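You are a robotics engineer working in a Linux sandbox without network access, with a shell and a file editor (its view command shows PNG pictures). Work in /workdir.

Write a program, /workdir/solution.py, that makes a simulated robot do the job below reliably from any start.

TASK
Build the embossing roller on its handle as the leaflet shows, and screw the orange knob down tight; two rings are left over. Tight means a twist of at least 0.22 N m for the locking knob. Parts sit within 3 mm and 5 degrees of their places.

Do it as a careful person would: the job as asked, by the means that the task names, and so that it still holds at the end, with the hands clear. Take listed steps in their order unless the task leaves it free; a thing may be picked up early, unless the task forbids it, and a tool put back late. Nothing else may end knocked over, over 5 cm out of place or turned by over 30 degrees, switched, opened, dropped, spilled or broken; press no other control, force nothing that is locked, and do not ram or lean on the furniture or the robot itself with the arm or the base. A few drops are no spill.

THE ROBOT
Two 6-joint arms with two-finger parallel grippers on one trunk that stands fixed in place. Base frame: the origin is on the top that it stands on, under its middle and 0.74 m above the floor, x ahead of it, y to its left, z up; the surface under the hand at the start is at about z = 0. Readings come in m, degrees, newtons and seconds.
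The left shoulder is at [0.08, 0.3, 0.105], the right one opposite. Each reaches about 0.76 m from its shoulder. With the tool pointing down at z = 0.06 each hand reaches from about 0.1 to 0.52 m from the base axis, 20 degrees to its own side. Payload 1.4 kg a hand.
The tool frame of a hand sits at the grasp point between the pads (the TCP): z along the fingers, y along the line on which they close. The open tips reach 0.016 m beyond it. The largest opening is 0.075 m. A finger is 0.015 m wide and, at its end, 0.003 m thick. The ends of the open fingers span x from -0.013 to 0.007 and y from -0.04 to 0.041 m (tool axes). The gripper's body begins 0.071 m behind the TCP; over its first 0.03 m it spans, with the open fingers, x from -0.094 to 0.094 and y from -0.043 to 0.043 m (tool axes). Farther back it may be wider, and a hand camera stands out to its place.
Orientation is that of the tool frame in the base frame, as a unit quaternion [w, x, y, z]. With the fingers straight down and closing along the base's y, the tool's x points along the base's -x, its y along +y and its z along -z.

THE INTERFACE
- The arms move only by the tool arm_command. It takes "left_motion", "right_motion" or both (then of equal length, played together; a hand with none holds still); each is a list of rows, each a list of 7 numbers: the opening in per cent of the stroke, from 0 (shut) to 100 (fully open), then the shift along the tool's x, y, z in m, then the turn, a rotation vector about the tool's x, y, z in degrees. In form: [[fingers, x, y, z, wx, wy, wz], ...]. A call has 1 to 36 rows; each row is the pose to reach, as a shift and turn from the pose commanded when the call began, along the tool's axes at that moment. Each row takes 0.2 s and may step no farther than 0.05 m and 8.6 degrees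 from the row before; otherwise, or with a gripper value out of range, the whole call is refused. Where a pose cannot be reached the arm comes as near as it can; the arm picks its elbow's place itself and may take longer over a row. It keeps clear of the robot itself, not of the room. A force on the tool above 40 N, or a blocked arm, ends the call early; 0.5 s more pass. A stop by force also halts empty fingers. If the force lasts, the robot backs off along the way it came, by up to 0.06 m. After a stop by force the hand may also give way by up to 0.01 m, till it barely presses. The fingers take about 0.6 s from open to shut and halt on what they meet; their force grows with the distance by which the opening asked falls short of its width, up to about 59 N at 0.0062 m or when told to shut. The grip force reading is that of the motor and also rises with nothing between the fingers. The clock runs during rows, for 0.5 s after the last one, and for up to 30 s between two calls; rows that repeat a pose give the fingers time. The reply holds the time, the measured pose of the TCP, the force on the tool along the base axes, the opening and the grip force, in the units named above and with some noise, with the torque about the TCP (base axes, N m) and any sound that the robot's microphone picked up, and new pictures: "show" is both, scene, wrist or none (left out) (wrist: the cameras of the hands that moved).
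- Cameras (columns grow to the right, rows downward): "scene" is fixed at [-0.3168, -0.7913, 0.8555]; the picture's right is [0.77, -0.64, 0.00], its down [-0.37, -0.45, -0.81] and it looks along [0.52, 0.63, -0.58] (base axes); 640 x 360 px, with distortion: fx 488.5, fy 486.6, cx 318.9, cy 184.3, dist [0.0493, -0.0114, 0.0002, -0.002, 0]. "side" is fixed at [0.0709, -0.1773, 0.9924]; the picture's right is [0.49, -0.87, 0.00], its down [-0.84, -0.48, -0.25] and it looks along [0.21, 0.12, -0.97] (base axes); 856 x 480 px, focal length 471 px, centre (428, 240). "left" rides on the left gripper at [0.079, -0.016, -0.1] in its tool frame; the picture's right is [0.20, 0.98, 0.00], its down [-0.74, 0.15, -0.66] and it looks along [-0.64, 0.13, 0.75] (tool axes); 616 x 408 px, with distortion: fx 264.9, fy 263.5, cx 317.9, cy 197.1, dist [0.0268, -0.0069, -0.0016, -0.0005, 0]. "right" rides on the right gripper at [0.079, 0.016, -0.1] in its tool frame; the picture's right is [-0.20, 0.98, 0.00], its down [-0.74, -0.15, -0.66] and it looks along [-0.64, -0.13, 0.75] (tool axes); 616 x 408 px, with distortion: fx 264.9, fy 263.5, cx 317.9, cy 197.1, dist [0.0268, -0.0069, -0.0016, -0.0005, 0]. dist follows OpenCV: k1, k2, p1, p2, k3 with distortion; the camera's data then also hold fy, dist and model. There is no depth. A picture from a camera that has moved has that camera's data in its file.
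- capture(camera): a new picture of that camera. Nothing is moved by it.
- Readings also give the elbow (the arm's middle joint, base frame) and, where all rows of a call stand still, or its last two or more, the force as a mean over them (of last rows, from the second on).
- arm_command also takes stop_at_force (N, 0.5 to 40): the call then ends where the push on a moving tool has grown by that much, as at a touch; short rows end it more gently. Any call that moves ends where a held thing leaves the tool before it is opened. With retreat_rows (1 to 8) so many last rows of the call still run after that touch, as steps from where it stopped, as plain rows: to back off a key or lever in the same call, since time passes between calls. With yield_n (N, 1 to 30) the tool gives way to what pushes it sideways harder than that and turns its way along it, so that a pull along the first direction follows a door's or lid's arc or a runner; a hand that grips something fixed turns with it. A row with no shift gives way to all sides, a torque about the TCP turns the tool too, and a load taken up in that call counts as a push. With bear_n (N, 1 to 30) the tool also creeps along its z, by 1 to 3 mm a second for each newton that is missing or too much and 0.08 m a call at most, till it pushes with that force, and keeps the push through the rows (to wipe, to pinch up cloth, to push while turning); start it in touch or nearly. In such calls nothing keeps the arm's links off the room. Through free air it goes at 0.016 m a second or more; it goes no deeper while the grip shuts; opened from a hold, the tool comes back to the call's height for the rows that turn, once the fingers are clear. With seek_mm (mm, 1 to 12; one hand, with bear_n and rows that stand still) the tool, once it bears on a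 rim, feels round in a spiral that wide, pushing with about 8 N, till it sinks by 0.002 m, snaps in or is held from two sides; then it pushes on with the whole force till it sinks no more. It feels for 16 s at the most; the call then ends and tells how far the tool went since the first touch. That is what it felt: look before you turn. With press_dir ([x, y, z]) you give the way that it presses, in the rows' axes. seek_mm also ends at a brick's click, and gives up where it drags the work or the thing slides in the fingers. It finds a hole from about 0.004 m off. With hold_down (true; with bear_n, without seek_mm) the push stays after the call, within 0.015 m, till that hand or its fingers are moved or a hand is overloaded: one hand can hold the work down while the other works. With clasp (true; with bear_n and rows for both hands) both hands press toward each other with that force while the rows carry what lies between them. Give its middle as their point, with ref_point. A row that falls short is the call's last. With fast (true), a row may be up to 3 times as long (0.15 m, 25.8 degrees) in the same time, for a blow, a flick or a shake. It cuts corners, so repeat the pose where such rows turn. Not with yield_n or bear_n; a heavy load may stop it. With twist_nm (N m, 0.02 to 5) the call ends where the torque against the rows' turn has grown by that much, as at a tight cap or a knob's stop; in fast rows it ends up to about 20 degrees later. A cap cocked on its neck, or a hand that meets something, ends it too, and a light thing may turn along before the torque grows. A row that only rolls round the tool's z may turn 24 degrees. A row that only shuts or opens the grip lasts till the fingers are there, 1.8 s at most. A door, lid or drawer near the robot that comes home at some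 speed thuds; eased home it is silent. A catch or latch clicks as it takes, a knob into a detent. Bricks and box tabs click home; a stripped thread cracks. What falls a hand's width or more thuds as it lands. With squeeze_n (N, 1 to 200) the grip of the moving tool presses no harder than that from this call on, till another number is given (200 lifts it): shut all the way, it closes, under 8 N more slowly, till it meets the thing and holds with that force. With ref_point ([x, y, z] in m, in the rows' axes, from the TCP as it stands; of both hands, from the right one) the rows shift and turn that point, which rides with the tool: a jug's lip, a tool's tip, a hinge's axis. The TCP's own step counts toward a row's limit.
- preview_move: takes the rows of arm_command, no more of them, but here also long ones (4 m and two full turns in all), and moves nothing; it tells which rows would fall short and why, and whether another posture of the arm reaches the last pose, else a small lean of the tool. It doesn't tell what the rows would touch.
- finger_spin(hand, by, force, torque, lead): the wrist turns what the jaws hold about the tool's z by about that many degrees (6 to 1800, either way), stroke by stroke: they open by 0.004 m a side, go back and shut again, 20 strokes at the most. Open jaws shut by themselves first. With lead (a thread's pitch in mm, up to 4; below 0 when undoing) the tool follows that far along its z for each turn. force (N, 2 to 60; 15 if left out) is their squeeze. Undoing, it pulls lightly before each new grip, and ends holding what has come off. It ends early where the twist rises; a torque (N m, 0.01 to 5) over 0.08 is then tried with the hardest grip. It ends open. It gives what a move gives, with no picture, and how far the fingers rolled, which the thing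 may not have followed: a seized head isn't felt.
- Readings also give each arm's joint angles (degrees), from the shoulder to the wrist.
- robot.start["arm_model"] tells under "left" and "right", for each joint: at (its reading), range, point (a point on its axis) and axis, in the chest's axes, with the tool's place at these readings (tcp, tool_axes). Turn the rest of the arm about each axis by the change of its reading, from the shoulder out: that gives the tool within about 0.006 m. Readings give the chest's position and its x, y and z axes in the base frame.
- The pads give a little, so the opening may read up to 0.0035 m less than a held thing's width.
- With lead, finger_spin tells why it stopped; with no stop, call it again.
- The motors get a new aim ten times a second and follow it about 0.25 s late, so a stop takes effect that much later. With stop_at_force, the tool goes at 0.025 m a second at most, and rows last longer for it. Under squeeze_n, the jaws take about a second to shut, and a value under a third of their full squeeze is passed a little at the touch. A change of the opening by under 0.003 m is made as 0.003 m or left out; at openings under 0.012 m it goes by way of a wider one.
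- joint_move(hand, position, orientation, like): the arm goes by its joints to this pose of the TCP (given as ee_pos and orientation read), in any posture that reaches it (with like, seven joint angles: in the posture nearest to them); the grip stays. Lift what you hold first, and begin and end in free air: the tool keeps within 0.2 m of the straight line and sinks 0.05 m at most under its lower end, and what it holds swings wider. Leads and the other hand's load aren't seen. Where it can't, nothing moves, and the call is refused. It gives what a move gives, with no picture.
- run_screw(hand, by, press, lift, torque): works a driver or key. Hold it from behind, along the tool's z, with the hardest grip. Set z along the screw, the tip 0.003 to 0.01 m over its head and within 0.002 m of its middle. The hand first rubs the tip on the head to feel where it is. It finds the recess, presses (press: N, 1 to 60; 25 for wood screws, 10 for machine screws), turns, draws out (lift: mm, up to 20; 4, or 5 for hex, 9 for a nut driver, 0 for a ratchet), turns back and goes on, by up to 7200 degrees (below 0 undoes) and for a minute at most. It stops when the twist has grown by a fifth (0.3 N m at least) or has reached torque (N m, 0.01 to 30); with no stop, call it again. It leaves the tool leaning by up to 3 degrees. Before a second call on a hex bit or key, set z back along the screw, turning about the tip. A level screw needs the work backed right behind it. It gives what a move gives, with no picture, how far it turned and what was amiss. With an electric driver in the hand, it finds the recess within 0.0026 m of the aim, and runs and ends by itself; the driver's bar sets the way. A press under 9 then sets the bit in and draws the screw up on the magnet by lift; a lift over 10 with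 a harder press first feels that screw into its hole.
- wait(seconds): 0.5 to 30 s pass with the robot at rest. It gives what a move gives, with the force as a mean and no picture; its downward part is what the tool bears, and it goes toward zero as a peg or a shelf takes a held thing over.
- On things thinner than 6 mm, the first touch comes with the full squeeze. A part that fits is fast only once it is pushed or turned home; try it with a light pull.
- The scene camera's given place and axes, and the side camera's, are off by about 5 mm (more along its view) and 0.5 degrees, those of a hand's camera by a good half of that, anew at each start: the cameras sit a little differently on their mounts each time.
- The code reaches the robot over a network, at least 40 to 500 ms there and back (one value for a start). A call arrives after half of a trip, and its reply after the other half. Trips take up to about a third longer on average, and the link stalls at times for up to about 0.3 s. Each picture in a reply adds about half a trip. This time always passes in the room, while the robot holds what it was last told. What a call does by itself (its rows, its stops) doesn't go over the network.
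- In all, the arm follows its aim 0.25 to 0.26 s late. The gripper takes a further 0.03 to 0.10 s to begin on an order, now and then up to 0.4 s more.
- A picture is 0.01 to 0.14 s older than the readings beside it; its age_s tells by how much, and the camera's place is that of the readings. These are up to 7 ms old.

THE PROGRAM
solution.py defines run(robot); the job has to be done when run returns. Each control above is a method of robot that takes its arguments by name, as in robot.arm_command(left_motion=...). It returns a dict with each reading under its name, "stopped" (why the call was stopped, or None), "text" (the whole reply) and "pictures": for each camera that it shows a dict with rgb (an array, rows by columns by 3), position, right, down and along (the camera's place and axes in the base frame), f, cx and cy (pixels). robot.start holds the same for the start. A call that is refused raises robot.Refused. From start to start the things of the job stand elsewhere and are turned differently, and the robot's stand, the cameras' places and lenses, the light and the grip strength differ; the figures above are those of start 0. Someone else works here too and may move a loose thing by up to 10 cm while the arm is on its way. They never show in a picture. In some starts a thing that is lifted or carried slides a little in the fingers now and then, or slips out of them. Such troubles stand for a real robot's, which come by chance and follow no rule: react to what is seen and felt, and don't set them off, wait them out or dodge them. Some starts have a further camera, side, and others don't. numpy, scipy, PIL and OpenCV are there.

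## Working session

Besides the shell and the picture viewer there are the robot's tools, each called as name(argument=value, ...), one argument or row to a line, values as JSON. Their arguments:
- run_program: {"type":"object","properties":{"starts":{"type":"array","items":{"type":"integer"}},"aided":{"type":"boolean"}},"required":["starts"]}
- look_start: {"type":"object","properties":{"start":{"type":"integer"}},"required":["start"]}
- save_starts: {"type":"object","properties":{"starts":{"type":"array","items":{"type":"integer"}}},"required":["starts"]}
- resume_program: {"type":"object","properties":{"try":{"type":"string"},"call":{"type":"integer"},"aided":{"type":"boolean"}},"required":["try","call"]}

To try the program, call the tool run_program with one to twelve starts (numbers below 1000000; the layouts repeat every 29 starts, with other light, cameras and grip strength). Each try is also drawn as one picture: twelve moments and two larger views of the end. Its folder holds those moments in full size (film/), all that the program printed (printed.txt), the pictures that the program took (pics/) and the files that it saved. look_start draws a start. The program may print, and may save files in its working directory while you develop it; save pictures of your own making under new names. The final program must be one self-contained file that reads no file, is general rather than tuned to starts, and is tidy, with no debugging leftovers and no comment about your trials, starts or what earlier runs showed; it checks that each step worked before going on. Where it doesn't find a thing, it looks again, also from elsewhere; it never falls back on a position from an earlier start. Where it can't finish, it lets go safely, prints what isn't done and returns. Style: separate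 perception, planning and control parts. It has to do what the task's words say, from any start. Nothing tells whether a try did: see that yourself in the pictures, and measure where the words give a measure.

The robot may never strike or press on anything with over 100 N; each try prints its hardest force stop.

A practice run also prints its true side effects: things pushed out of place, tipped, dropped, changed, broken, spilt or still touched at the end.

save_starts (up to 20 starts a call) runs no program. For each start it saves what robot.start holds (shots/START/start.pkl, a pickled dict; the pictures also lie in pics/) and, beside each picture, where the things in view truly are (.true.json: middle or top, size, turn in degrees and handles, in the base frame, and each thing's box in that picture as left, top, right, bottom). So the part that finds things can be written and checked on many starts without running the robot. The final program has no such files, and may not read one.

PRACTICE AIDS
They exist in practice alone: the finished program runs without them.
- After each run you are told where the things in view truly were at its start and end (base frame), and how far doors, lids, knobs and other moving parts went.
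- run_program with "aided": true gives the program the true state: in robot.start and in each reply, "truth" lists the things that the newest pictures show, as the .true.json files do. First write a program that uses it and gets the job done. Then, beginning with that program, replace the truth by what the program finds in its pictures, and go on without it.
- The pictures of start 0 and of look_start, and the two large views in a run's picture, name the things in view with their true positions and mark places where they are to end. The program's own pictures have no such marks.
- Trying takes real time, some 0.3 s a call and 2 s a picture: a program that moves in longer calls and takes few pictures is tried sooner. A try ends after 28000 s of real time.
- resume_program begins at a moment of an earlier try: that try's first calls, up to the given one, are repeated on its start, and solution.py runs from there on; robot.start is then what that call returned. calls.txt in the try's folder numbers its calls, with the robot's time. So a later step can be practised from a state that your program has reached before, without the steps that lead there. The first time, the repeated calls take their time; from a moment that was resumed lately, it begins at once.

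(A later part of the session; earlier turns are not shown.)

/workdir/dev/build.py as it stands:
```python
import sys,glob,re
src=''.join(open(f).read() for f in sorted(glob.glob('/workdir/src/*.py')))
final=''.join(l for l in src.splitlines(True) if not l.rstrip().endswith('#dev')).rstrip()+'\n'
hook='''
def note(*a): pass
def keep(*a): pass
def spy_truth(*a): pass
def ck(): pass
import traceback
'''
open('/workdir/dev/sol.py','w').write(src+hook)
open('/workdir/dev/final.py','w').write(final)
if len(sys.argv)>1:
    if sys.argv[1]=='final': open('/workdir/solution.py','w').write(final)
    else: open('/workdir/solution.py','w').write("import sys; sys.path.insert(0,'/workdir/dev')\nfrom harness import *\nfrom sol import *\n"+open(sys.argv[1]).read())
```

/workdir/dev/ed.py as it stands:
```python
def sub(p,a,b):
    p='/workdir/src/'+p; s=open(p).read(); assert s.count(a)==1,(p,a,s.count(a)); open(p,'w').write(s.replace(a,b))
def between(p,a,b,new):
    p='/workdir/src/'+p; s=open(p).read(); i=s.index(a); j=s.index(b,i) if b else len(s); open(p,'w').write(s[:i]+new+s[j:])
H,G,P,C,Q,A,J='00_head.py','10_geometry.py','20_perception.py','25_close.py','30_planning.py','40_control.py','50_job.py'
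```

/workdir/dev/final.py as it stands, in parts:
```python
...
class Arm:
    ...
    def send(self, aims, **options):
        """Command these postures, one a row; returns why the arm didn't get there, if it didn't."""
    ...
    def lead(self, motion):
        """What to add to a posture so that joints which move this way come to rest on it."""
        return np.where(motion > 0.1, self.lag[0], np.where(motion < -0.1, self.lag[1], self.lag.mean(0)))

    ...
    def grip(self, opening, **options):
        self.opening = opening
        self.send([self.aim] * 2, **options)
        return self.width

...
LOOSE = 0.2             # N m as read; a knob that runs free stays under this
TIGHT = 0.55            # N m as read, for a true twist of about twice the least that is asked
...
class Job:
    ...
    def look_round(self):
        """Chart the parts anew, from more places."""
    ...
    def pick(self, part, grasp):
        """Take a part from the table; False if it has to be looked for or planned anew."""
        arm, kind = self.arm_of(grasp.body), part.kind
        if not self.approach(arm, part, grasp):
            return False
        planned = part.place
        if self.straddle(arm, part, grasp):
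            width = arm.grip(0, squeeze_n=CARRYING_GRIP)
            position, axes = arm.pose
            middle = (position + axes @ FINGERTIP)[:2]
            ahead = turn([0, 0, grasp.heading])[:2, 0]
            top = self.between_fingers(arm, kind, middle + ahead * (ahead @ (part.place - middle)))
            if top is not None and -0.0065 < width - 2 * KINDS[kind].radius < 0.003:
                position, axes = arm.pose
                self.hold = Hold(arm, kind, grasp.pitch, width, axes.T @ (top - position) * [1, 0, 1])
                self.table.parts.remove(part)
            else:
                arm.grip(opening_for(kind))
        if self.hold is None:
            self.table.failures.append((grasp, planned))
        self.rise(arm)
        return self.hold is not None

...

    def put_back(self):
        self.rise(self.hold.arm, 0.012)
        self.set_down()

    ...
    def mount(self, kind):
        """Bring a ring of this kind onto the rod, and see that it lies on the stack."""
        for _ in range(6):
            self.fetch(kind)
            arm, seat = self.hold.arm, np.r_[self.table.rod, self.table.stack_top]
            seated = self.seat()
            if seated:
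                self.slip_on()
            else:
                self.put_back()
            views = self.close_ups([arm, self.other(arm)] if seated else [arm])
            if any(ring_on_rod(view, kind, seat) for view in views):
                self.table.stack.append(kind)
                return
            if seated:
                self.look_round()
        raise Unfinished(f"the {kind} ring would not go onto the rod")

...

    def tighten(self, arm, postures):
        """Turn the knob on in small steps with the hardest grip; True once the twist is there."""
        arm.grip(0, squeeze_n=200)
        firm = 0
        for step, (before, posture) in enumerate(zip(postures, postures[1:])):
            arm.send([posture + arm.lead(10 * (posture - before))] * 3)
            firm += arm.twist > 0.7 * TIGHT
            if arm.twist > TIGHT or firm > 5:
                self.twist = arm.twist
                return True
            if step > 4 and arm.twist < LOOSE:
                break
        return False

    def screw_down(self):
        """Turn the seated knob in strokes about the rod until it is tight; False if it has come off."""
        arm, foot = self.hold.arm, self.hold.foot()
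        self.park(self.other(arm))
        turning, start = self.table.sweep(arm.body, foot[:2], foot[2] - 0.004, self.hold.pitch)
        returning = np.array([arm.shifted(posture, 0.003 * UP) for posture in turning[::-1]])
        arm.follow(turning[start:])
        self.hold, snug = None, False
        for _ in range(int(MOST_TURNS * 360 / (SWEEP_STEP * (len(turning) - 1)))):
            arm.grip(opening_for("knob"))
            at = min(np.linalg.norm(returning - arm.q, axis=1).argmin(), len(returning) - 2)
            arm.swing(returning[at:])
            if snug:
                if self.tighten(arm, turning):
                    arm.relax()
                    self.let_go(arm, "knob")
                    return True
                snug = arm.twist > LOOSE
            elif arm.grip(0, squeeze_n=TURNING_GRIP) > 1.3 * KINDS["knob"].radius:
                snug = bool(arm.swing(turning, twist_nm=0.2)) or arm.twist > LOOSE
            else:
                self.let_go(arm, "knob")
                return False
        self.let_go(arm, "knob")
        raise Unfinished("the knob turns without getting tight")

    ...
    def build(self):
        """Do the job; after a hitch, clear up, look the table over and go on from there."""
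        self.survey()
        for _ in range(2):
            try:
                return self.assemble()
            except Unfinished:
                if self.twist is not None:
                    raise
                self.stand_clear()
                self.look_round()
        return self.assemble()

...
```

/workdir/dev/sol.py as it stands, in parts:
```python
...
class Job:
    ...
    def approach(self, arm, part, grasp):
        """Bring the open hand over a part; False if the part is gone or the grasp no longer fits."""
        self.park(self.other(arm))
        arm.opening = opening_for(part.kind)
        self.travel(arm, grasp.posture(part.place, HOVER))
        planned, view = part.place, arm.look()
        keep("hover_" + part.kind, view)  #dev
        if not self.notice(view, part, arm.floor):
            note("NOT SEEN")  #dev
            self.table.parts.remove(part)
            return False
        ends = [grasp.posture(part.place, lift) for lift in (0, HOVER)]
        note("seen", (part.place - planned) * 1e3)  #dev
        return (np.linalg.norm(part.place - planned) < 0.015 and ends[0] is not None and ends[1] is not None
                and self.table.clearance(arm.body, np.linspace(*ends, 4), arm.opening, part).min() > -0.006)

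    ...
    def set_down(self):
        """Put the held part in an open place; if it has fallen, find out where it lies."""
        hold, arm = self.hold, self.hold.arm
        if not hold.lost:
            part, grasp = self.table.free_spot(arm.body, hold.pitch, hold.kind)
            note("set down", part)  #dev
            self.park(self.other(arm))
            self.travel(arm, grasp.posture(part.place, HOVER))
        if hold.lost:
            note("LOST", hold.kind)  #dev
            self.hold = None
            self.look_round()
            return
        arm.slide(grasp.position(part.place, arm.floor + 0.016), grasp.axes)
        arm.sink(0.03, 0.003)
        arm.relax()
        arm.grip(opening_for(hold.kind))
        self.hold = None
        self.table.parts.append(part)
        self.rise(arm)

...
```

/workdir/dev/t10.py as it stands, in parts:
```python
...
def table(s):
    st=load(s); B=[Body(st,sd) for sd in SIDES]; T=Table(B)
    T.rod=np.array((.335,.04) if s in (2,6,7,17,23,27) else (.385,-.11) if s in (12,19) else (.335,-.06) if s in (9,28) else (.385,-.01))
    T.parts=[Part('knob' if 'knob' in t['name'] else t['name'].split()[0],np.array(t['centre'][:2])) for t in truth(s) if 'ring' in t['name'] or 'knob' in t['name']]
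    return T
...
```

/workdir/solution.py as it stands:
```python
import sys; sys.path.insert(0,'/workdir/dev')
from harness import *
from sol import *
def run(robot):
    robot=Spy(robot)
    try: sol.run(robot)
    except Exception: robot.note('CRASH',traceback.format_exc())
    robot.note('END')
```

run_program(
  starts=[231,220],
  aided=true,
)

```text
start 231: the program ran to its end; ended at 1527 s after 670 calls; force stops 0; side effects: none; picture: runs/025_start231/film.png
truly, at the start (base frame, m): zigzag ring middle [0.296, -0.14, 0.005], turned 71.0 degrees; spacer ring middle [0.138, -0.013, 0.005], turned -73.0 degrees; stitch ring middle [0.302, -0.218, 0.005], turned 177.0 degrees; pearl ring middle [0.186, 0.121, 0.006], turned 178.0 degrees; fluted ring middle [0.419, 0.074, 0.01], turned 68.0 degrees; pearl ring middle [0.196, -0.21, 0.006], turned 108.0 degrees; stitch ring middle [0.321, 0.033, 0.005], turned -31.0 degrees; spacer ring middle [0.445, -0.047, 0.005], turned 0.0 degrees; zigzag ring middle [0.368, 0.248, 0.005], turned -85.0 degrees; locking knob middle [0.216, -0.106, 0.012], turned 131.0 degrees; y-letter tile middle [0.414, 0.343, 0.011], turned 98.0 degrees; rope ring middle [0.395, -0.274, 0.006], turned 63.0 degrees; l-letter tile middle [0.354, 0.346, 0.011], turned -97.0 degrees; p-letter tile middle [0.419, 0.398, 0.011], turned 0.0 degrees; i-letter tile middle [0.35, 0.398, 0.011], turned 178.0 degrees; y-letter tile middle [0.288, 0.346, 0.011], turned 179.0 degrees
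truly, at the end (base frame, m): zigzag ring middle [0.335, -0.06, 0.182], turned 83.0 degrees; spacer ring middle [0.335, -0.06, 0.101], turned -51.0 degrees; stitch ring middle [0.335, -0.06, 0.163], turned -167.0 degrees; pearl ring middle [0.335, -0.06, 0.121], turned 140.0 degrees; fluted ring middle [0.335, -0.06, 0.137], turned 42.0 degrees; pearl ring middle [0.335, -0.06, 0.153], turned 160.0 degrees; stitch ring middle [0.335, -0.06, 0.11], turned -10.0 degrees; spacer ring middle [0.335, -0.06, 0.172], turned -7.0 degrees; zigzag ring middle [0.335, -0.06, 0.092], turned -131.0 degrees; locking knob middle [0.335, -0.06, 0.198], turned 117.0 degrees; y-letter tile middle [0.288, 0.346, 0.011], turned 179.0 degrees; h-letter tile middle [0.222, 0.342, 0.011], turned -89.0 degrees; l-letter tile middle [0.354, 0.346, 0.011], turned -97.0 degrees; p-letter tile middle [0.419, 0.398, 0.011], turned 0.0 degrees; icing stamp middle [0.315, 0.55, 0.017], turned -90.0 degrees; rope ring middle [0.395, -0.274, 0.006], turned 63.0 degrees
The roller is built and its knob is tight; the twist read 0.43 N m.

start 220: the program ran to its end; ended at 1367 s after 592 calls; force stops 0; side effects: none; picture: runs/025_start220/film.png
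truly, at the start (base frame, m): zigzag ring middle [0.37, -0.088, 0.005], turned -6.0 degrees; spacer ring middle [0.321, 0.239, 0.005], turned -162.0 degrees; stitch ring middle [0.314, -0.152, 0.005], turned 177.0 degrees; pearl ring middle [0.33, 0.322, 0.006], turned 120.0 degrees; fluted ring middle [0.418, 0.108, 0.01], turned -86.0 degrees; pearl ring middle [0.216, -0.09, 0.006], turned -178.0 degrees; stitch ring middle [0.311, 0.124, 0.005], turned -66.0 degrees; spacer ring middle [0.416, -0.011, 0.005], turned -58.0 degrees; zigzag ring middle [0.126, 0.114, 0.005], turned 14.0 degrees; locking knob middle [0.23, 0.04, 0.012], turned -114.0 degrees; rope ring middle [0.399, 0.247, 0.006], turned 100.0 degrees; rope ring middle [0.395, -0.174, 0.006], turned 63.0 degrees; y-letter tile middle [0.414, 0.443, 0.011], turned 98.0 degrees; l-letter tile middle [0.354, 0.446, 0.011], turned -97.0 degrees; y-letter tile middle [0.288, 0.446, 0.011], turned 179.0 degrees; p-letter tile middle [0.419, 0.498, 0.011], turned 0.0 degrees
truly, at the end (base frame, m): zigzag ring middle [0.335, 0.04, 0.092], turned 9.0 degrees; spacer ring middle [0.335, 0.04, 0.101], turned 165.0 degrees; stitch ring middle [0.335, 0.04, 0.11], turned -165.0 degrees; pearl ring middle [0.336, 0.04, 0.153], turned 69.0 degrees; fluted ring middle [0.335, 0.04, 0.137], turned -93.0 degrees; pearl ring middle [0.336, 0.04, 0.121], turned -155.0 degrees; stitch ring middle [0.336, 0.04, 0.163], turned -47.0 degrees; spacer ring middle [0.336, 0.04, 0.172], turned -60.0 degrees; zigzag ring middle [0.336, 0.04, 0.182], turned -18.0 degrees; locking knob middle [0.335, 0.04, 0.198], turned -151.0 degrees; y-letter tile middle [0.288, 0.446, 0.011], turned 179.0 degrees; h-letter tile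 middle [0.222, 0.442, 0.011], turned -89.0 degrees; l-letter tile middle [0.354, 0.446, 0.011], turned -97.0 degrees; b-letter tile middle [0.288, 0.5, 0.011], turned -97.0 degrees; v-letter tile middle [0.227, 0.5, 0.011], turned 93.0 degrees; i-letter tile middle [0.35, 0.498, 0.011], turned 178.0 degrees
The roller is built and its knob is tight; the twist read 0.66 N m.
```

```bash
cd /workdir; cp dev/solution_024.py solution.py; python3 dev/summ.py 025 | sed -E 's/<[0-9]+:None[^>]*>/OOR/g'; for s in 231 220; do grep -E "stroke|tighten|left the tool|torque grew" runs/025_start$s/dev.txt | tail -22 | cut -c1-70 | sed -E 's/\[[0-9]+ t[0-9]+\] //' | tr '\n' '|'; echo; done
```

```text
025_start220 parts12 zigzR:1/2 spacL:1/2 stitR:1/3 pearL:2/3 flutL:2/3 pearL:1/2 stitL:1/2 spacR:2/3 zigzR:2/3 knobR gap0.0089 <592:END> strokes 26 tight 2 0.47 0.66
025_start231 parts12 zigzL:2/3 spacL:2/3 stitL:1/3 pearR:2/2 flutL:1/3 pearR(s-50p28c1.7):2/2 stitR:1/3 spacR:1/2 zigzR zigzR(s20p38c2.4) <421:NOT SEEN> parts4 zigzR:1/2 knobL gap0.0095 <670:END> strokes 26 tight 7 0.53 0.45 0.43
stroke False 0.03 0.0348|stroke False 0.05 0.035|stroke False 0.05 0.0348|stroke False 0.09 0.0348|stroke False 0.08 0.035|stroke False 0.06 0.0348|stroke False 0.08 0.0348|stroke False 0.08 0.035|stroke False 0.06 0.0348|stroke False 0.06 0.0348|stroke False 0.08 0.0348|stroke False 0.11 0.0348|stroke False 0.08 0.035|stroke False 0.13 0.0347|stroke True 0.26 0.0348|tighten 0.37|tighten 0.41|tighten 0.47|tighten 0.49|tighten 0.53|tighten 0.45|tighten 0.43|
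stroke False 0.05 0.035|stroke False 0.07 0.035|stroke False 0.09 0.035|stroke False 0.02 0.035|stroke False 0.09 0.035|stroke False 0.07 0.035|stroke False 0.04 0.035|stroke False 0.07 0.035|stroke False 0.06 0.035|stroke False 0.06 0.035|stroke False 0.09 0.035|stroke False 0.06 0.035|stroke False 0.06 0.035|stroke False 0.05 0.035|stroke False 0.09 0.035|stroke False 0.06 0.035|stroke False 0.07 0.035|stroke False 0.06 0.035|stroke False 0.11 0.035|stroke True 0.34 0.0347|tighten 0.47|tighten 0.66|
```

```bash
cd /workdir/dev; cat > e_9.py <<'EOF'
from ed import *
between(J,'    def tighten(self, arm, postures):','    def screw_down(self):','''    def tighten(self, arm, postures):
        """Turn the knob on in small steps with the hardest grip; True once the twist is there."""
        arm.grip(0, squeeze_n=200)
        twists = []
        for before, posture in zip(postures, postures[1:]):
            arm.send([posture + arm.lead(10 * (posture - before))] * 3)
            twists.append(arm.twist)
            note("tighten", arm.twist)  #dev
            if arm.twist > TIGHT or sum(twist > 0.7 * TIGHT for twist in twists) > 5:
                self.twist = max(twists)
                return True
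            if len(twists) > 5 and arm.twist < LOOSE:
                break
        return False

''')
sub(J,'''            note("NOT SEEN")  #dev
''','''            note("NOT SEEN")  #dev
            print(f"The {part.kind} no longer lies where it was seen.")
''')
sub(J,'''        if self.hold is None:
            self.table.failures.append''','''        if self.hold is None:
            print(f"The fingers did not get the {kind}.")
            self.table.failures.append''')
sub(J,'''            note("LOST", hold.kind)  #dev
''','''            note("LOST", hold.kind)  #dev
            print(f"The {hold.kind} has slipped out of the hand.")
''')
sub(J,'''    def put_back(self):
''','''    def put_back(self):
        print(f"The {self.hold.kind} could not be seated on the rod.")
''')
sub(J,'''            if seated:
                self.look_round()''','''            if seated:
                print(f"The {kind} is not seen on the stack.")
                self.look_round()''')
sub(J,'''            except Unfinished:
                note("HITCH", traceback.format_exc())  #dev
                if self.twist is not None:
                    raise
''','''            except Unfinished as reason:
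                note("HITCH", traceback.format_exc())  #dev
                if self.twist is not None:
                    raise
                print(f"Starting this step anew: {reason}.")
''')
EOF
python3 e_9.py; python3 build.py final; cd ..; python3 -c "import solution"; awk 'length>120' solution.py; grep -n "print(" solution.py | cut -c1-130; grep -n -E "open\(|pickle|import " solution.py
```

```text
1127:            print(f"The {part.kind} no longer lies where it was seen.")
1188:            print(f"The fingers did not get the {kind}.")
1201:            print(f"The {hold.kind} has slipped out of the hand.")
1330:        print(f"The {self.hold.kind} could not be seated on the rod.")
1370:                print(f"The {kind} is not seen on the stack.")
1448:                print(f"Starting this step anew: {reason}.")
1470:        print(f"The roller is built and its knob is tight; the twist read {job.twist:.2f} N m.")
1473:        print(f"Stopped: {reason}. Not done: {', '.join(left)}.")
7:import colorsys
8:import heapq
9:from contextlib import suppress
10:from dataclasses import dataclass
12:import cv2
13:import numpy as np
14:from scipy.optimize import least_squares
15:from scipy.spatial.transform import Rotation
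```

run_program(
  starts=[291,293,295,297,298,300,301,303,308,310,314,317],
  aided=false,
)

```text
start 291: the program ran to its end; ended at 1325 s after 601 calls; force stops 0; side effects: none; picture: runs/026_start291/film.png
truly, at the start (base frame, m): zigzag ring middle [0.272, -0.101, 0.005], turned 4.0 degrees; spacer ring middle [0.36, 0.178, 0.005], turned 115.0 degrees; stitch ring middle [0.321, -0.197, 0.005], turned -91.0 degrees; pearl ring middle [0.416, 0.284, 0.006], turned 146.0 degrees; fluted ring middle [0.448, 0.067, 0.01], turned -131.0 degrees; pearl ring middle [0.204, 0.001, 0.006], turned -33.0 degrees; stitch ring middle [0.297, 0.037, 0.005], turned -51.0 degrees; spacer ring middle [0.478, -0.048, 0.005], turned -11.0 degrees; zigzag ring middle [0.2, 0.145, 0.005], turned -8.0 degrees; locking knob middle [0.356, -0.351, 0.012], turned -74.0 degrees; l-letter tile middle [0.404, 0.396, 0.011], turned -97.0 degrees; rope ring middle [0.445, -0.224, 0.006], turned 63.0 degrees; rope ring middle [0.449, 0.197, 0.006], turned 100.0 degrees; y-letter tile middle [0.338, 0.396, 0.011], turned 179.0 degrees; y-letter tile middle [0.464, 0.393, 0.011], turned 98.0 degrees; i-letter tile middle [0.4, 0.448, 0.011], turned 178.0 degrees
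truly, at the end (base frame, m): zigzag ring middle [0.385, -0.01, 0.092], turned -1.0 degrees; spacer ring middle [0.385, -0.01, 0.101], turned 92.0 degrees; stitch ring middle [0.385, -0.01, 0.163], turned -73.0 degrees; pearl ring middle [0.385, -0.01, 0.121], turned 100.0 degrees; fluted ring middle [0.385, -0.01, 0.137], turned -146.0 degrees; pearl ring middle [0.385, -0.01, 0.153], turned -56.0 degrees; stitch ring middle [0.385, -0.01, 0.11], turned -58.0 degrees; spacer ring middle [0.385, -0.01, 0.172], turned -3.0 degrees; zigzag ring middle [0.385, -0.009, 0.182], turned -42.0 degrees; locking knob middle [0.385, -0.01, 0.198], turned -40.0 degrees; h-letter tile middle [0.272, 0.392, 0.011], turned -89.0 degrees; y-letter tile middle [0.338, 0.396, 0.011], turned 179.0 degrees; b-letter tile middle [0.338, 0.45, 0.011], turned -97.0 degrees; l-letter tile middle [0.404, 0.396, 0.011], turned -97.0 degrees; i-letter tile middle [0.4, 0.448, 0.011], turned 178.0 degrees; y-letter tile middle [0.464, 0.393, 0.011], turned 98.0 degrees
The roller is built and its knob is tight; the twist read 0.57 N m.

start 293: the program ran to its end; ended at 1489 s after 626 calls; force stops 0; side effects: none; picture: runs/026_start293/film.png
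truly, at the start (base frame, m): zigzag ring middle [0.27, -0.039, 0.005], turned 18.0 degrees; spacer ring middle [0.226, 0.061, 0.005], turned 115.0 degrees; stitch ring middle [0.232, -0.217, 0.005], turned -53.0 degrees; pearl ring middle [0.361, 0.193, 0.006], turned 24.0 degrees; fluted ring middle [0.474, 0.097, 0.01], turned -148.0 degrees; pearl ring middle [0.177, -0.049, 0.006], turned 108.0 degrees; stitch ring middle [0.377, 0.08, 0.005], turned -14.0 degrees; spacer ring middle [0.488, -0.012, 0.005], turned 65.0 degrees; zigzag ring middle [0.238, 0.286, 0.005], turned -140.0 degrees; locking knob middle [0.092, -0.089, 0.012], turned 84.0 degrees; rope ring middle [0.445, -0.224, 0.006], turned 63.0 degrees; l-letter tile middle [0.404, 0.396, 0.011], turned -97.0 degrees; rope ring middle [0.449, 0.197, 0.006], turned 100.0 degrees; y-letter tile middle [0.338, 0.396, 0.011], turned 179.0 degrees; y-letter tile middle [0.464, 0.393, 0.011], turned 98.0 degrees; i-letter tile middle [0.4, 0.448, 0.011], turned 178.0 degrees
truly, at the end (base frame, m): zigzag ring middle [0.385, -0.011, 0.092], turned 9.0 degrees; spacer ring middle [0.385, -0.011, 0.101], turned 89.0 degrees; stitch ring middle [0.385, -0.01, 0.163], turned -25.0 degrees; pearl ring middle [0.385, -0.01, 0.153], turned -16.0 degrees; fluted ring middle [0.385, -0.011, 0.137], turned -166.0 degrees; pearl ring middle [0.385, -0.011, 0.121], turned 134.0 degrees; stitch ring middle [0.385, -0.011, 0.11], turned 14.0 degrees; spacer ring middle [0.385, -0.01, 0.172], turned 61.0 degrees; zigzag ring middle [0.385, -0.01, 0.182], turned -140.0 degrees; locking knob middle [0.385, -0.01, 0.198], turned 122.0 degrees; h-letter tile middle [0.272, 0.392, 0.011], turned -89.0 degrees;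 v-letter tile middle [0.277, 0.45, 0.011], turned 93.0 degrees; y-letter tile middle [0.338, 0.396, 0.011], turned 179.0 degrees; b-letter tile middle [0.338, 0.45, 0.011], turned -97.0 degrees; l-letter tile middle [0.404, 0.396, 0.011], turned -97.0 degrees; i-letter tile middle [0.4, 0.448, 0.011], turned 178.0 degrees
The fingers did not get the pearl.
The pearl no longer lies where it was seen.
The roller is built and its knob is tight; the twist read 0.63 N m.

start 295: the program ran to its end; ended at 1290 s after 589 calls; force stops 0; side effects: none; picture: runs/026_start295/film.png
truly, at the start (base frame, m): zigzag ring middle [0.302, -0.19, 0.005], turned -35.0 degrees; spacer ring middle [0.268, 0.012, 0.005], turned 152.0 degrees; stitch ring middle [0.267, -0.313, 0.005], turned -151.0 degrees; pearl ring middle [0.342, 0.222, 0.006], turned 105.0 degrees; fluted ring middle [0.436, 0.126, 0.01], turned -4.0 degrees; pearl ring middle [0.2, -0.151, 0.006], turned 48.0 degrees; stitch ring middle [0.349, 0.103, 0.005], turned -67.0 degrees; spacer ring middle [0.47, -0.039, 0.005], turned 13.0 degrees; zigzag ring middle [0.182, 0.076, 0.005], turned -70.0 degrees; locking knob middle [0.471, 0.026, 0.012], turned 135.0 degrees; rope ring middle [0.445, -0.224, 0.006], turned 63.0 degrees; l-letter tile middle [0.404, 0.396, 0.011], turned -97.0 degrees; rope ring middle [0.449, 0.197, 0.006], turned 100.0 degrees; y-letter tile middle [0.338, 0.396, 0.011], turned 179.0 degrees; y-letter tile middle [0.464, 0.393, 0.011], turned 98.0 degrees; i-letter tile middle [0.4, 0.448, 0.011], turned 178.0 degrees
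truly, at the end (base frame, m): zigzag ring middle [0.385, -0.01, 0.182], turned -24.0 degrees; spacer ring middle [0.385, -0.011, 0.101], turned 163.0 degrees; stitch ring middle [0.385, -0.01, 0.163], turned -69.0 degrees; pearl ring middle [0.385, -0.011, 0.121], turned 71.0 degrees; fluted ring middle [0.385, -0.01, 0.137], turned -13.0 degrees; pearl ring middle [0.385, -0.01, 0.153], turned 74.0 degrees; stitch ring middle [0.385, -0.011, 0.11], turned -80.0 degrees; spacer ring middle [0.385, -0.01, 0.172], turned -24.0 degrees; zigzag ring middle [0.385, -0.011, 0.092], turned -107.0 degrees; locking knob middle [0.385, -0.01, 0.198], turned 122.0 degrees; h-letter tile middle [0.272, 0.392, 0.011], turned -89.0 degrees; v-letter tile middle [0.277, 0.45, 0.011], turned 93.0 degrees; y-letter tile middle [0.338, 0.396, 0.011], turned 179.0 degrees; b-letter tile middle [0.338, 0.45, 0.011], turned -97.0 degrees; l-letter tile middle [0.404, 0.396, 0.011], turned -97.0 degrees; i-letter tile middle [0.4, 0.448, 0.011], turned 178.0 degrees
The roller is built and its knob is tight; the twist read 0.58 N m.

start 297: the program ran to its end; ended at 1411 s after 633 calls; force stops 0; side effects: none; picture: runs/026_start297/film.png
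truly, at the start (base frame, m): zigzag ring middle [0.309, -0.087, 0.005], turned -163.0 degrees; spacer ring middle [0.24, 0.225, 0.005], turned 110.0 degrees; stitch ring middle [0.284, -0.193, 0.005], turned -32.0 degrees; pearl ring middle [0.232, 0.362, 0.006], turned -51.0 degrees; fluted ring middle [0.394, 0.154, 0.01], turned -128.0 degrees; pearl ring middle [0.206, 0.078, 0.006], turned -11.0 degrees; stitch ring middle [0.314, 0.169, 0.005], turned 72.0 degrees; spacer ring middle [0.374, -0.077, 0.005], turned -27.0 degrees; zigzag ring middle [0.121, 0.194, 0.005], turned 28.0 degrees; locking knob middle [0.18, -0.138, 0.012], turned -67.0 degrees; rope ring middle [0.399, 0.247, 0.006], turned 100.0 degrees; rope ring middle [0.395, -0.174, 0.006], turned 63.0 degrees; y-letter tile middle [0.414, 0.443, 0.011], turned 98.0 degrees; l-letter tile middle [0.354, 0.446, 0.011], turned -97.0 degrees; y-letter tile middle [0.288, 0.446, 0.011], turned 179.0 degrees; p-letter tile middle [0.419, 0.498, 0.011], turned 0.0 degrees
truly, at the end (base frame, m): zigzag ring middle [0.336, 0.04, 0.092], turned -155.0 degrees; spacer ring middle [0.336, 0.04, 0.172], turned 85.0 degrees; stitch ring middle [0.336, 0.039, 0.163], turned -10.0 degrees; pearl ring middle [0.336, 0.04, 0.153], turned -160.0 degrees; fluted ring middle [0.336, 0.039, 0.137], turned -149.0 degrees; pearl ring middle [0.336, 0.039, 0.121], turned -31.0 degrees; stitch ring middle [0.336, 0.04, 0.11], turned 52.0 degrees; spacer ring middle [0.336, 0.04, 0.101], turned -13.0 degrees; zigzag ring middle [0.336, 0.04, 0.182], turned -43.0 degrees; locking knob middle [0.335, 0.04, 0.198], turned -73.0 degrees; y-letter tile middle [0.288, 0.446, 0.011], turned 179.0 degrees; h-letter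 tile middle [0.222, 0.442, 0.011], turned -89.0 degrees; l-letter tile middle [0.354, 0.446, 0.011], turned -97.0 degrees; b-letter tile middle [0.288, 0.5, 0.011], turned -97.0 degrees; v-letter tile middle [0.227, 0.5, 0.011], turned 93.0 degrees; i-letter tile middle [0.35, 0.498, 0.011], turned 178.0 degrees
The fingers did not get the zigzag.
The roller is built and its knob is tight; the twist read 0.64 N m.

start 298: the program ran to its end; ended at 1400 s after 598 calls; force stops 0; side effects: none; picture: runs/026_start298/film.png
truly, at the start (base frame, m): zigzag ring middle [0.362, -0.16, 0.005], turned 83.0 degrees; spacer ring middle [0.268, 0.127, 0.005], turned -70.0 degrees; stitch ring middle [0.249, -0.186, 0.005], turned 75.0 degrees; pearl ring middle [0.359, 0.215, 0.006], turned -160.0 degrees; fluted ring middle [0.472, -0.005, 0.01], turned -76.0 degrees; pearl ring middle [0.199, -0.094, 0.006], turned -152.0 degrees; stitch ring middle [0.249, 0.029, 0.005], turned 114.0 degrees; spacer ring middle [0.483, -0.134, 0.005], turned -111.0 degrees; zigzag ring middle [0.189, 0.117, 0.005], turned 173.0 degrees; locking knob middle [0.289, -0.307, 0.012], turned -57.0 degrees; rope ring middle [0.445, -0.224, 0.006], turned 63.0 degrees; l-letter tile middle [0.404, 0.396, 0.011], turned -97.0 degrees; rope ring middle [0.449, 0.197, 0.006], turned 100.0 degrees; y-letter tile middle [0.338, 0.396, 0.011], turned 179.0 degrees; y-letter tile middle [0.464, 0.393, 0.011], turned 98.0 degrees; i-letter tile middle [0.4, 0.448, 0.011], turned 178.0 degrees
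truly, at the end (base frame, m): zigzag ring middle [0.385, -0.01, 0.092], turned 100.0 degrees; spacer ring middle [0.385, -0.01, 0.101], turned -75.0 degrees; stitch ring middle [0.385, -0.01, 0.163], turned 99.0 degrees; pearl ring middle [0.385, -0.01, 0.121], turned 170.0 degrees; fluted ring middle [0.385, -0.01, 0.137], turned -80.0 degrees; pearl ring middle [0.385, -0.01, 0.153], turned -126.0 degrees; stitch ring middle [0.385, -0.01, 0.11], turned 118.0 degrees; spacer ring middle [0.385, -0.01, 0.172], turned -92.0 degrees; zigzag ring middle [0.385, -0.01, 0.182], turned 136.0 degrees; locking knob middle [0.385, -0.01, 0.198], turned -10.0 degrees; icing stamp middle [0.365, 0.6, 0.017], turned -90.0 degrees; rope ring middle [0.445, -0.224, 0.006], turned 63.0 degrees; rope ring middle [0.449, 0.197, 0.006], turned 100.0 degrees; roller handle middle [0.385, -0.01, 0.103], turned -91.0 degrees; leaflet middle [0.639, 0.6, 0.133], turned -90.0 degrees
The stitch no longer lies where it was seen.
The roller is built and its knob is tight; the twist read 0.59 N m.

start 300: the program ran to its end; ended at 1232 s after 585 calls; force stops 0; side effects: none; picture: runs/026_start300/film.png
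truly, at the start (base frame, m): zigzag ring middle [0.357, -0.109, 0.005], turned -79.0 degrees; spacer ring middle [0.301, 0.062, 0.005], turned 155.0 degrees; stitch ring middle [0.245, -0.205, 0.005], turned 18.0 degrees; pearl ring middle [0.352, 0.127, 0.006], turned 14.0 degrees; fluted ring middle [0.489, 0.086, 0.01], turned -80.0 degrees; pearl ring middle [0.326, -0.209, 0.006], turned 149.0 degrees; stitch ring middle [0.419, 0.089, 0.005], turned -88.0 degrees; spacer ring middle [0.465, -0.141, 0.005], turned -79.0 degrees; zigzag ring middle [0.186, 0.102, 0.005], turned 38.0 degrees; locking knob middle [0.281, -0.064, 0.012], turned 166.0 degrees; rope ring middle [0.445, -0.224, 0.006], turned 63.0 degrees; l-letter tile middle [0.404, 0.396, 0.011], turned -97.0 degrees; rope ring middle [0.449, 0.197, 0.006], turned 100.0 degrees; y-letter tile middle [0.338, 0.396, 0.011], turned 179.0 degrees; y-letter tile middle [0.464, 0.393, 0.011], turned 98.0 degrees; i-letter tile middle [0.4, 0.448, 0.011], turned 178.0 degrees
truly, at the end (base frame, m): zigzag ring middle [0.385, -0.01, 0.092], turned -81.0 degrees; spacer ring middle [0.385, -0.01, 0.101], turned 154.0 degrees; stitch ring middle [0.385, -0.01, 0.163], turned 43.0 degrees; pearl ring middle [0.385, -0.01, 0.121], turned 2.0 degrees; fluted ring middle [0.385, -0.01, 0.137], turned -100.0 degrees; pearl ring middle [0.385, -0.01, 0.153], turned 168.0 degrees; stitch ring middle [0.385, -0.01, 0.11], turned -112.0 degrees; spacer ring middle [0.385, -0.01, 0.172], turned -59.0 degrees; zigzag ring middle [0.385, -0.01, 0.182], turned 6.0 degrees; locking knob middle [0.385, -0.01, 0.198], turned 143.0 degrees; h-letter tile middle [0.272, 0.392, 0.011], turned -89.0 degrees; v-letter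 tile middle [0.277, 0.45, 0.011], turned 93.0 degrees; y-letter tile middle [0.338, 0.396, 0.011], turned 179.0 degrees; b-letter tile middle [0.338, 0.45, 0.011], turned -97.0 degrees; l-letter tile middle [0.404, 0.396, 0.011], turned -97.0 degrees; i-letter tile middle [0.4, 0.448, 0.011], turned 178.0 degrees
The roller is built and its knob is tight; the twist read 0.56 N m.

start 301: the program ran to its end; ended at 1495 s after 650 calls; force stops 0; side effects: none; picture: runs/026_start301/film.png
truly, at the start (base frame, m): zigzag ring middle [0.337, -0.155, 0.005], turned 97.0 degrees; spacer ring middle [0.361, 0.153, 0.005], turned -33.0 degrees; stitch ring middle [0.359, -0.256, 0.005], turned 137.0 degrees; pearl ring middle [0.343, 0.223, 0.006], turned -93.0 degrees; fluted ring middle [0.463, 0.02, 0.01], turned -131.0 degrees; pearl ring middle [0.247, -0.245, 0.006], turned -8.0 degrees; stitch ring middle [0.312, 0.058, 0.005], turned -15.0 degrees; spacer ring middle [0.42, -0.151, 0.005], turned 91.0 degrees; zigzag ring middle [0.21, 0.218, 0.005], turned 27.0 degrees; locking knob middle [0.308, -0.071, 0.012], turned 49.0 degrees; rope ring middle [0.445, -0.224, 0.006], turned 63.0 degrees; l-letter tile middle [0.404, 0.396, 0.011], turned -97.0 degrees; rope ring middle [0.449, 0.197, 0.006], turned 100.0 degrees; y-letter tile middle [0.338, 0.396, 0.011], turned 179.0 degrees; y-letter tile middle [0.464, 0.393, 0.011], turned 98.0 degrees; i-letter tile middle [0.4, 0.448, 0.011], turned 178.0 degrees
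truly, at the end (base frame, m): zigzag ring middle [0.385, -0.01, 0.092], turned 105.0 degrees; spacer ring middle [0.385, -0.01, 0.101], turned -52.0 degrees; stitch ring middle [0.385, -0.01, 0.163], turned 166.0 degrees; pearl ring middle [0.385, -0.01, 0.121], turned -124.0 degrees; fluted ring middle [0.385, -0.01, 0.137], turned -166.0 degrees; pearl ring middle [0.385, -0.01, 0.153], turned 55.0 degrees; stitch ring middle [0.385, -0.01, 0.11], turned -16.0 degrees; spacer ring middle [0.385, -0.01, 0.172], turned 106.0 degrees; zigzag ring middle [0.385, -0.01, 0.182], turned 9.0 degrees; locking knob middle [0.385, -0.01, 0.198], turned 29.0 degrees; h-letter tile middle [0.272, 0.392, 0.011], turned -89.0 degrees; v-letter tile middle [0.277, 0.45, 0.011], turned 93.0 degrees; y-letter tile middle [0.338, 0.396, 0.011], turned 179.0 degrees; b-letter tile middle [0.338, 0.45, 0.011], turned -97.0 degrees; l-letter tile middle [0.404, 0.396, 0.011], turned -97.0 degrees; i-letter tile middle [0.4, 0.448, 0.011], turned 178.0 degrees
The stitch no longer lies where it was seen.
The roller is built and its knob is tight; the twist read 0.56 N m.

start 303: the program ran to its end; ended at 1231 s after 583 calls; force stops 0; side effects: none; picture: runs/026_start303/film.png
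truly, at the start (base frame, m): zigzag ring middle [0.377, -0.137, 0.005], turned 103.0 degrees; spacer ring middle [0.27, 0.098, 0.005], turned 102.0 degrees; stitch ring middle [0.281, -0.219, 0.005], turned -162.0 degrees; pearl ring middle [0.316, 0.228, 0.006], turned -3.0 degrees; fluted ring middle [0.441, 0.124, 0.01], turned 106.0 degrees; pearl ring middle [0.258, -0.136, 0.006], turned -88.0 degrees; stitch ring middle [0.361, 0.136, 0.005], turned -55.0 degrees; spacer ring middle [0.463, -0.108, 0.005], turned 21.0 degrees; zigzag ring middle [0.19, 0.051, 0.005], turned -38.0 degrees; locking knob middle [0.277, -0.022, 0.012], turned -74.0 degrees; rope ring middle [0.445, -0.224, 0.006], turned 63.0 degrees; l-letter tile middle [0.404, 0.396, 0.011], turned -97.0 degrees; rope ring middle [0.449, 0.197, 0.006], turned 100.0 degrees; y-letter tile middle [0.338, 0.396, 0.011], turned 179.0 degrees; y-letter tile middle [0.464, 0.393, 0.011], turned 98.0 degrees; i-letter tile middle [0.4, 0.448, 0.011], turned 178.0 degrees
truly, at the end (base frame, m): zigzag ring middle [0.385, -0.01, 0.092], turned 113.0 degrees; spacer ring middle [0.385, -0.011, 0.101], turned 101.0 degrees; stitch ring middle [0.385, -0.01, 0.163], turned -146.0 degrees; pearl ring middle [0.385, -0.011, 0.121], turned -33.0 degrees; fluted ring middle [0.385, -0.01, 0.137], turned 104.0 degrees; pearl ring middle [0.386, -0.01, 0.153], turned -90.0 degrees; stitch ring middle [0.385, -0.011, 0.11], turned -73.0 degrees; spacer ring middle [0.385, -0.01, 0.172], turned 30.0 degrees; zigzag ring middle [0.385, -0.01, 0.182], turned -72.0 degrees; locking knob middle [0.385, -0.01, 0.198], turned -86.0 degrees; h-letter tile middle [0.272, 0.392, 0.011], turned -89.0 degrees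; v-letter tile middle [0.277, 0.45, 0.011], turned 93.0 degrees; y-letter tile middle [0.338, 0.396, 0.011], turned 179.0 degrees; b-letter tile middle [0.338, 0.45, 0.011], turned -97.0 degrees; l-letter tile middle [0.404, 0.396, 0.011], turned -97.0 degrees; i-letter tile middle [0.4, 0.448, 0.011], turned 178.0 degrees
The roller is built and its knob is tight; the twist read 0.68 N m.

start 308: the program ran to its end; ended at 3954 s after 1865 calls; force stops 0; side effects: none; picture: runs/026_start308/film.png
truly, at the start (base frame, m): zigzag ring middle [0.306, -0.048, 0.005], turned -164.0 degrees; spacer ring middle [0.182, 0.179, 0.005], turned 84.0 degrees; stitch ring middle [0.366, -0.264, 0.005], turned 141.0 degrees; pearl ring middle [0.376, 0.187, 0.006], turned -176.0 degrees; fluted ring middle [0.468, -0.009, 0.01], turned -112.0 degrees; pearl ring middle [0.261, -0.197, 0.006], turned -124.0 degrees; stitch ring middle [0.433, 0.096, 0.005], turned -73.0 degrees; spacer ring middle [0.477, -0.088, 0.005], turned -122.0 degrees; zigzag ring middle [0.268, 0.24, 0.005], turned 58.0 degrees; locking knob middle [0.223, -0.002, 0.012], turned -176.0 degrees; rope ring middle [0.445, -0.224, 0.006], turned 63.0 degrees; l-letter tile middle [0.404, 0.396, 0.011], turned -97.0 degrees; rope ring middle [0.449, 0.197, 0.006], turned 100.0 degrees; y-letter tile middle [0.338, 0.396, 0.011], turned 179.0 degrees; y-letter tile middle [0.464, 0.393, 0.011], turned 98.0 degrees; i-letter tile middle [0.4, 0.448, 0.011], turned 178.0 degrees
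truly, at the end (base frame, m): zigzag ring middle [0.306, -0.048, 0.005], turned -164.0 degrees; spacer ring middle [0.385, -0.01, 0.172], turned 69.0 degrees; stitch ring middle [0.385, -0.01, 0.11], turned 176.0 degrees; pearl ring middle [0.385, -0.01, 0.121], turned 160.0 degrees; fluted ring middle [0.385, -0.01, 0.137], turned -88.0 degrees; pearl ring middle [0.385, -0.01, 0.153], turned -79.0 degrees; stitch ring middle [0.385, -0.009, 0.163], turned -88.0 degrees; spacer ring middle [0.385, -0.01, 0.101], turned -106.0 degrees; zigzag ring middle [0.385, -0.01, 0.092], turned 56.0 degrees; locking knob middle [0.223, -0.002, 0.012], turned -176.0 degrees; h-letter tile middle [0.272, 0.392, 0.011], turned -89.0 degrees; v-letter tile middle [0.277, 0.45, 0.011], turned 93.0 degrees; y-letter tile middle [0.338, 0.396, 0.011], turned 179.0 degrees; b-letter tile middle [0.338, 0.45, 0.011], turned -97.0 degrees; l-letter tile middle [0.404, 0.396, 0.011], turned -97.0 degrees; i-letter tile middle [0.4, 0.448, 0.011], turned 178.0 degrees
The zigzag no longer lies where it was seen.
The fluted could not be seated on the rod.
The fluted has slipped out of the hand.
The zigzag no longer lies where it was seen.
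The zigzag no longer lies where it was seen.
The zigzag no longer lies where it was seen.
The zigzag no longer lies where it was seen.
The zigzag no longer lies where it was seen.
The zigzag no longer lies where it was seen.
The zigzag no longer lies where it was seen.
The zigzag no longer lies where it was seen.
The zigzag no longer lies where it was seen.
The zigzag no longer lies where it was seen.
Starting this step anew: no zigzag could be taken from the table.
The zigzag no longer lies where it was seen.
The zigzag no longer lies where it was seen.
The zigzag no longer lies where it was seen.
The zigzag no longer lies where it was seen.
The zigzag no longer lies where it was seen.
The zigzag no longer lies where it was seen.
The zigzag no longer lies where it was seen.
The zigzag no longer lies where it was seen.
The zigzag no longer lies where it was seen.
The zigzag no longer lies where it was seen.
Starting this step anew: no zigzag could be taken from the table.
The zigzag no longer lies where it was seen.
The zigzag no longer lies where it was seen.
The zigzag no longer lies where it was seen.
The zigzag no longer lies where it was seen.
The zigzag no longer lies where it was seen.
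The zigzag no longer lies where it was seen.
The zigzag no longer lies where it was seen.
The zigzag no longer lies where it was seen.
The zigzag no longer lies where it was seen.
The zigzag no longer lies where it was seen.
Stopped: no zigzag could be taken from the table. Not done: zigzag, knob.

start 310: the program ran to its end; ended at 1782 s after 828 calls; force stops 0; side effects: none; picture: runs/026_start310/film.png
truly, at the start (base frame, m): zigzag ring middle [0.342, -0.114, 0.005], turned -52.0 degrees; spacer ring middle [0.383, 0.121, 0.005], turned 114.0 degrees; stitch ring middle [0.281, -0.227, 0.005], turned 109.0 degrees; pearl ring middle [0.407, 0.291, 0.006], turned 67.0 degrees; fluted ring middle [0.326, 0.051, 0.01], turned -86.0 degrees; pearl ring middle [0.258, -0.093, 0.006], turned -54.0 degrees; stitch ring middle [0.458, 0.102, 0.005], turned 151.0 degrees; spacer ring middle [0.44, -0.064, 0.005], turned -1.0 degrees; zigzag ring middle [0.307, 0.224, 0.005], turned 48.0 degrees; locking knob middle [0.301, -0.019, 0.012], turned -170.0 degrees; l-letter tile middle [0.404, 0.396, 0.011], turned -97.0 degrees; rope ring middle [0.445, -0.224, 0.006], turned 63.0 degrees; rope ring middle [0.449, 0.197, 0.006], turned 100.0 degrees; y-letter tile middle [0.338, 0.396, 0.011], turned 179.0 degrees; y-letter tile middle [0.464, 0.393, 0.011], turned 98.0 degrees; i-letter tile middle [0.4, 0.448, 0.011], turned 178.0 degrees
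truly, at the end (base frame, m): zigzag ring middle [0.385, -0.01, 0.092], turned -44.0 degrees; spacer ring middle [0.385, -0.01, 0.172], turned 101.0 degrees; stitch ring middle [0.385, -0.01, 0.163], turned 163.0 degrees; pearl ring middle [0.384, -0.01, 0.121], turned 23.0 degrees; fluted ring middle [0.385, -0.01, 0.137], turned -87.0 degrees; pearl ring middle [0.385, -0.01, 0.153], turned -61.0 degrees; stitch ring middle [0.384, -0.01, 0.11], turned 133.0 degrees; spacer ring middle [0.385, -0.01, 0.101], turned 59.0 degrees; zigzag ring middle [0.385, -0.01, 0.182], turned 22.0 degrees; locking knob middle [0.385, -0.01, 0.198], turned -171.0 degrees; h-letter tile middle [0.272, 0.392, 0.011], turned -89.0 degrees; v-letter tile middle [0.277, 0.45, 0.011], turned 93.0 degrees; y-letter tile middle [0.338, 0.396, 0.011], turned 179.0 degrees; b-letter tile middle [0.338, 0.45, 0.011], turned -97.0 degrees; l-letter tile middle [0.404, 0.396, 0.011], turned -97.0 degrees; i-letter tile middle [0.4, 0.448, 0.011], turned 178.0 degrees
Starting this step anew: no knob is to be seen on the table.
Starting this step anew: no knob is to be seen on the table.
Stopped: no knob is to be seen on the table. Not done: knob.

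start 314: the program ran to its end; ended at 1329 s after 595 calls; force stops 0; side effects: none; picture: runs/026_start314/film.png
truly, at the start (base frame, m): zigzag ring middle [0.326, -0.144, 0.005], turned -10.0 degrees; spacer ring middle [0.238, 0.067, 0.005], turned -17.0 degrees; stitch ring middle [0.359, -0.226, 0.005], turned 138.0 degrees; pearl ring middle [0.355, 0.2, 0.006], turned 49.0 degrees; fluted ring middle [0.461, 0.108, 0.01], turned -119.0 degrees; pearl ring middle [0.229, -0.164, 0.006], turned 26.0 degrees; stitch ring middle [0.292, -0.006, 0.005], turned -75.0 degrees; spacer ring middle [0.46, -0.119, 0.005], turned 73.0 degrees; zigzag ring middle [0.13, 0.028, 0.005], turned 169.0 degrees; locking knob middle [0.468, -0.002, 0.012], turned -32.0 degrees; rope ring middle [0.445, -0.224, 0.006], turned 63.0 degrees; l-letter tile middle [0.404, 0.396, 0.011], turned -97.0 degrees; rope ring middle [0.449, 0.197, 0.006], turned 100.0 degrees; y-letter tile middle [0.338, 0.396, 0.011], turned 179.0 degrees; y-letter tile middle [0.464, 0.393, 0.011], turned 98.0 degrees; i-letter tile middle [0.4, 0.448, 0.011], turned 178.0 degrees
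truly, at the end (base frame, m): zigzag ring middle [0.385, -0.01, 0.092], turned 3.0 degrees; spacer ring middle [0.385, -0.01, 0.101], turned -46.0 degrees; stitch ring middle [0.385, -0.01, 0.11], turned 165.0 degrees; pearl ring middle [0.385, -0.01, 0.121], turned 21.0 degrees; fluted ring middle [0.385, -0.01, 0.137], turned -138.0 degrees; pearl ring middle [0.385, -0.01, 0.153], turned 50.0 degrees; stitch ring middle [0.385, -0.01, 0.163], turned -110.0 degrees; spacer ring middle [0.385, -0.01, 0.172], turned 85.0 degrees; zigzag ring middle [0.385, -0.01, 0.182], turned -156.0 degrees; locking knob middle [0.385, -0.01, 0.199], turned 18.0 degrees; h-letter tile middle [0.272, 0.392, 0.011], turned -89.0 degrees; l-letter tile middle [0.404, 0.396, 0.011], turned -97.0 degrees; i-letter tile middle [0.4, 0.448, 0.011], turned 178.0 degrees; y-letter tile middle [0.464, 0.393, 0.011], turned 98.0 degrees; p-letter tile middle [0.469, 0.448, 0.011], turned 0.0 degrees; icing stamp middle [0.365, 0.6, 0.017], turned -90.0 degrees
The roller is built and its knob is tight; the twist read 0.58 N m.

start 317: the program ran to its end; ended at 1393 s after 598 calls; force stops 0; side effects: none; picture: runs/026_start317/film.png
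truly, at the start (base frame, m): zigzag ring middle [0.3, -0.082, 0.005], turned 55.0 degrees; spacer ring middle [0.162, 0.139, 0.005], turned 95.0 degrees; stitch ring middle [0.295, -0.194, 0.005], turned 15.0 degrees; pearl ring middle [0.234, 0.328, 0.006], turned 21.0 degrees; fluted ring middle [0.38, 0.166, 0.01], turned -152.0 degrees; pearl ring middle [0.203, -0.083, 0.006], turned -13.0 degrees; stitch ring middle [0.293, 0.14, 0.005], turned -174.0 degrees; spacer ring middle [0.376, -0.061, 0.005], turned 98.0 degrees; zigzag ring middle [0.062, 0.136, 0.005], turned -40.0 degrees; locking knob middle [0.227, 0.022, 0.012], turned -26.0 degrees; rope ring middle [0.399, 0.247, 0.006], turned 100.0 degrees; rope ring middle [0.395, -0.174, 0.006], turned 63.0 degrees; y-letter tile middle [0.414, 0.443, 0.011], turned 98.0 degrees; l-letter tile middle [0.354, 0.446, 0.011], turned -97.0 degrees; y-letter tile middle [0.288, 0.446, 0.011], turned 179.0 degrees; p-letter tile middle [0.419, 0.498, 0.011], turned 0.0 degrees
truly, at the end (base frame, m): zigzag ring middle [0.336, 0.04, 0.092], turned 21.0 degrees; spacer ring middle [0.336, 0.04, 0.172], turned 66.0 degrees; stitch ring middle [0.336, 0.04, 0.11], turned 43.0 degrees; pearl ring middle [0.336, 0.04, 0.153], turned 13.0 degrees; fluted ring middle [0.336, 0.039, 0.137], turned -174.0 degrees; pearl ring middle [0.336, 0.04, 0.121], turned 16.0 degrees; stitch ring middle [0.336, 0.04, 0.163], turned -167.0 degrees; spacer ring middle [0.336, 0.04, 0.101], turned 112.0 degrees; zigzag ring middle [0.336, 0.04, 0.182], turned -137.0 degrees; locking knob middle [0.335, 0.04, 0.198], turned -40.0 degrees; y-letter tile middle [0.288, 0.446, 0.011], turned 179.0 degrees; h-letter tile middle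 [0.222, 0.442, 0.011], turned -89.0 degrees; l-letter tile middle [0.354, 0.446, 0.011], turned -97.0 degrees; b-letter tile middle [0.288, 0.5, 0.011], turned -97.0 degrees; v-letter tile middle [0.227, 0.5, 0.011], turned 93.0 degrees; i-letter tile middle [0.35, 0.498, 0.011], turned 178.0 degrees
The zigzag no longer lies where it was seen.
The zigzag no longer lies where it was seen.
The roller is built and its knob is tight; the twist read 0.57 N m.
```

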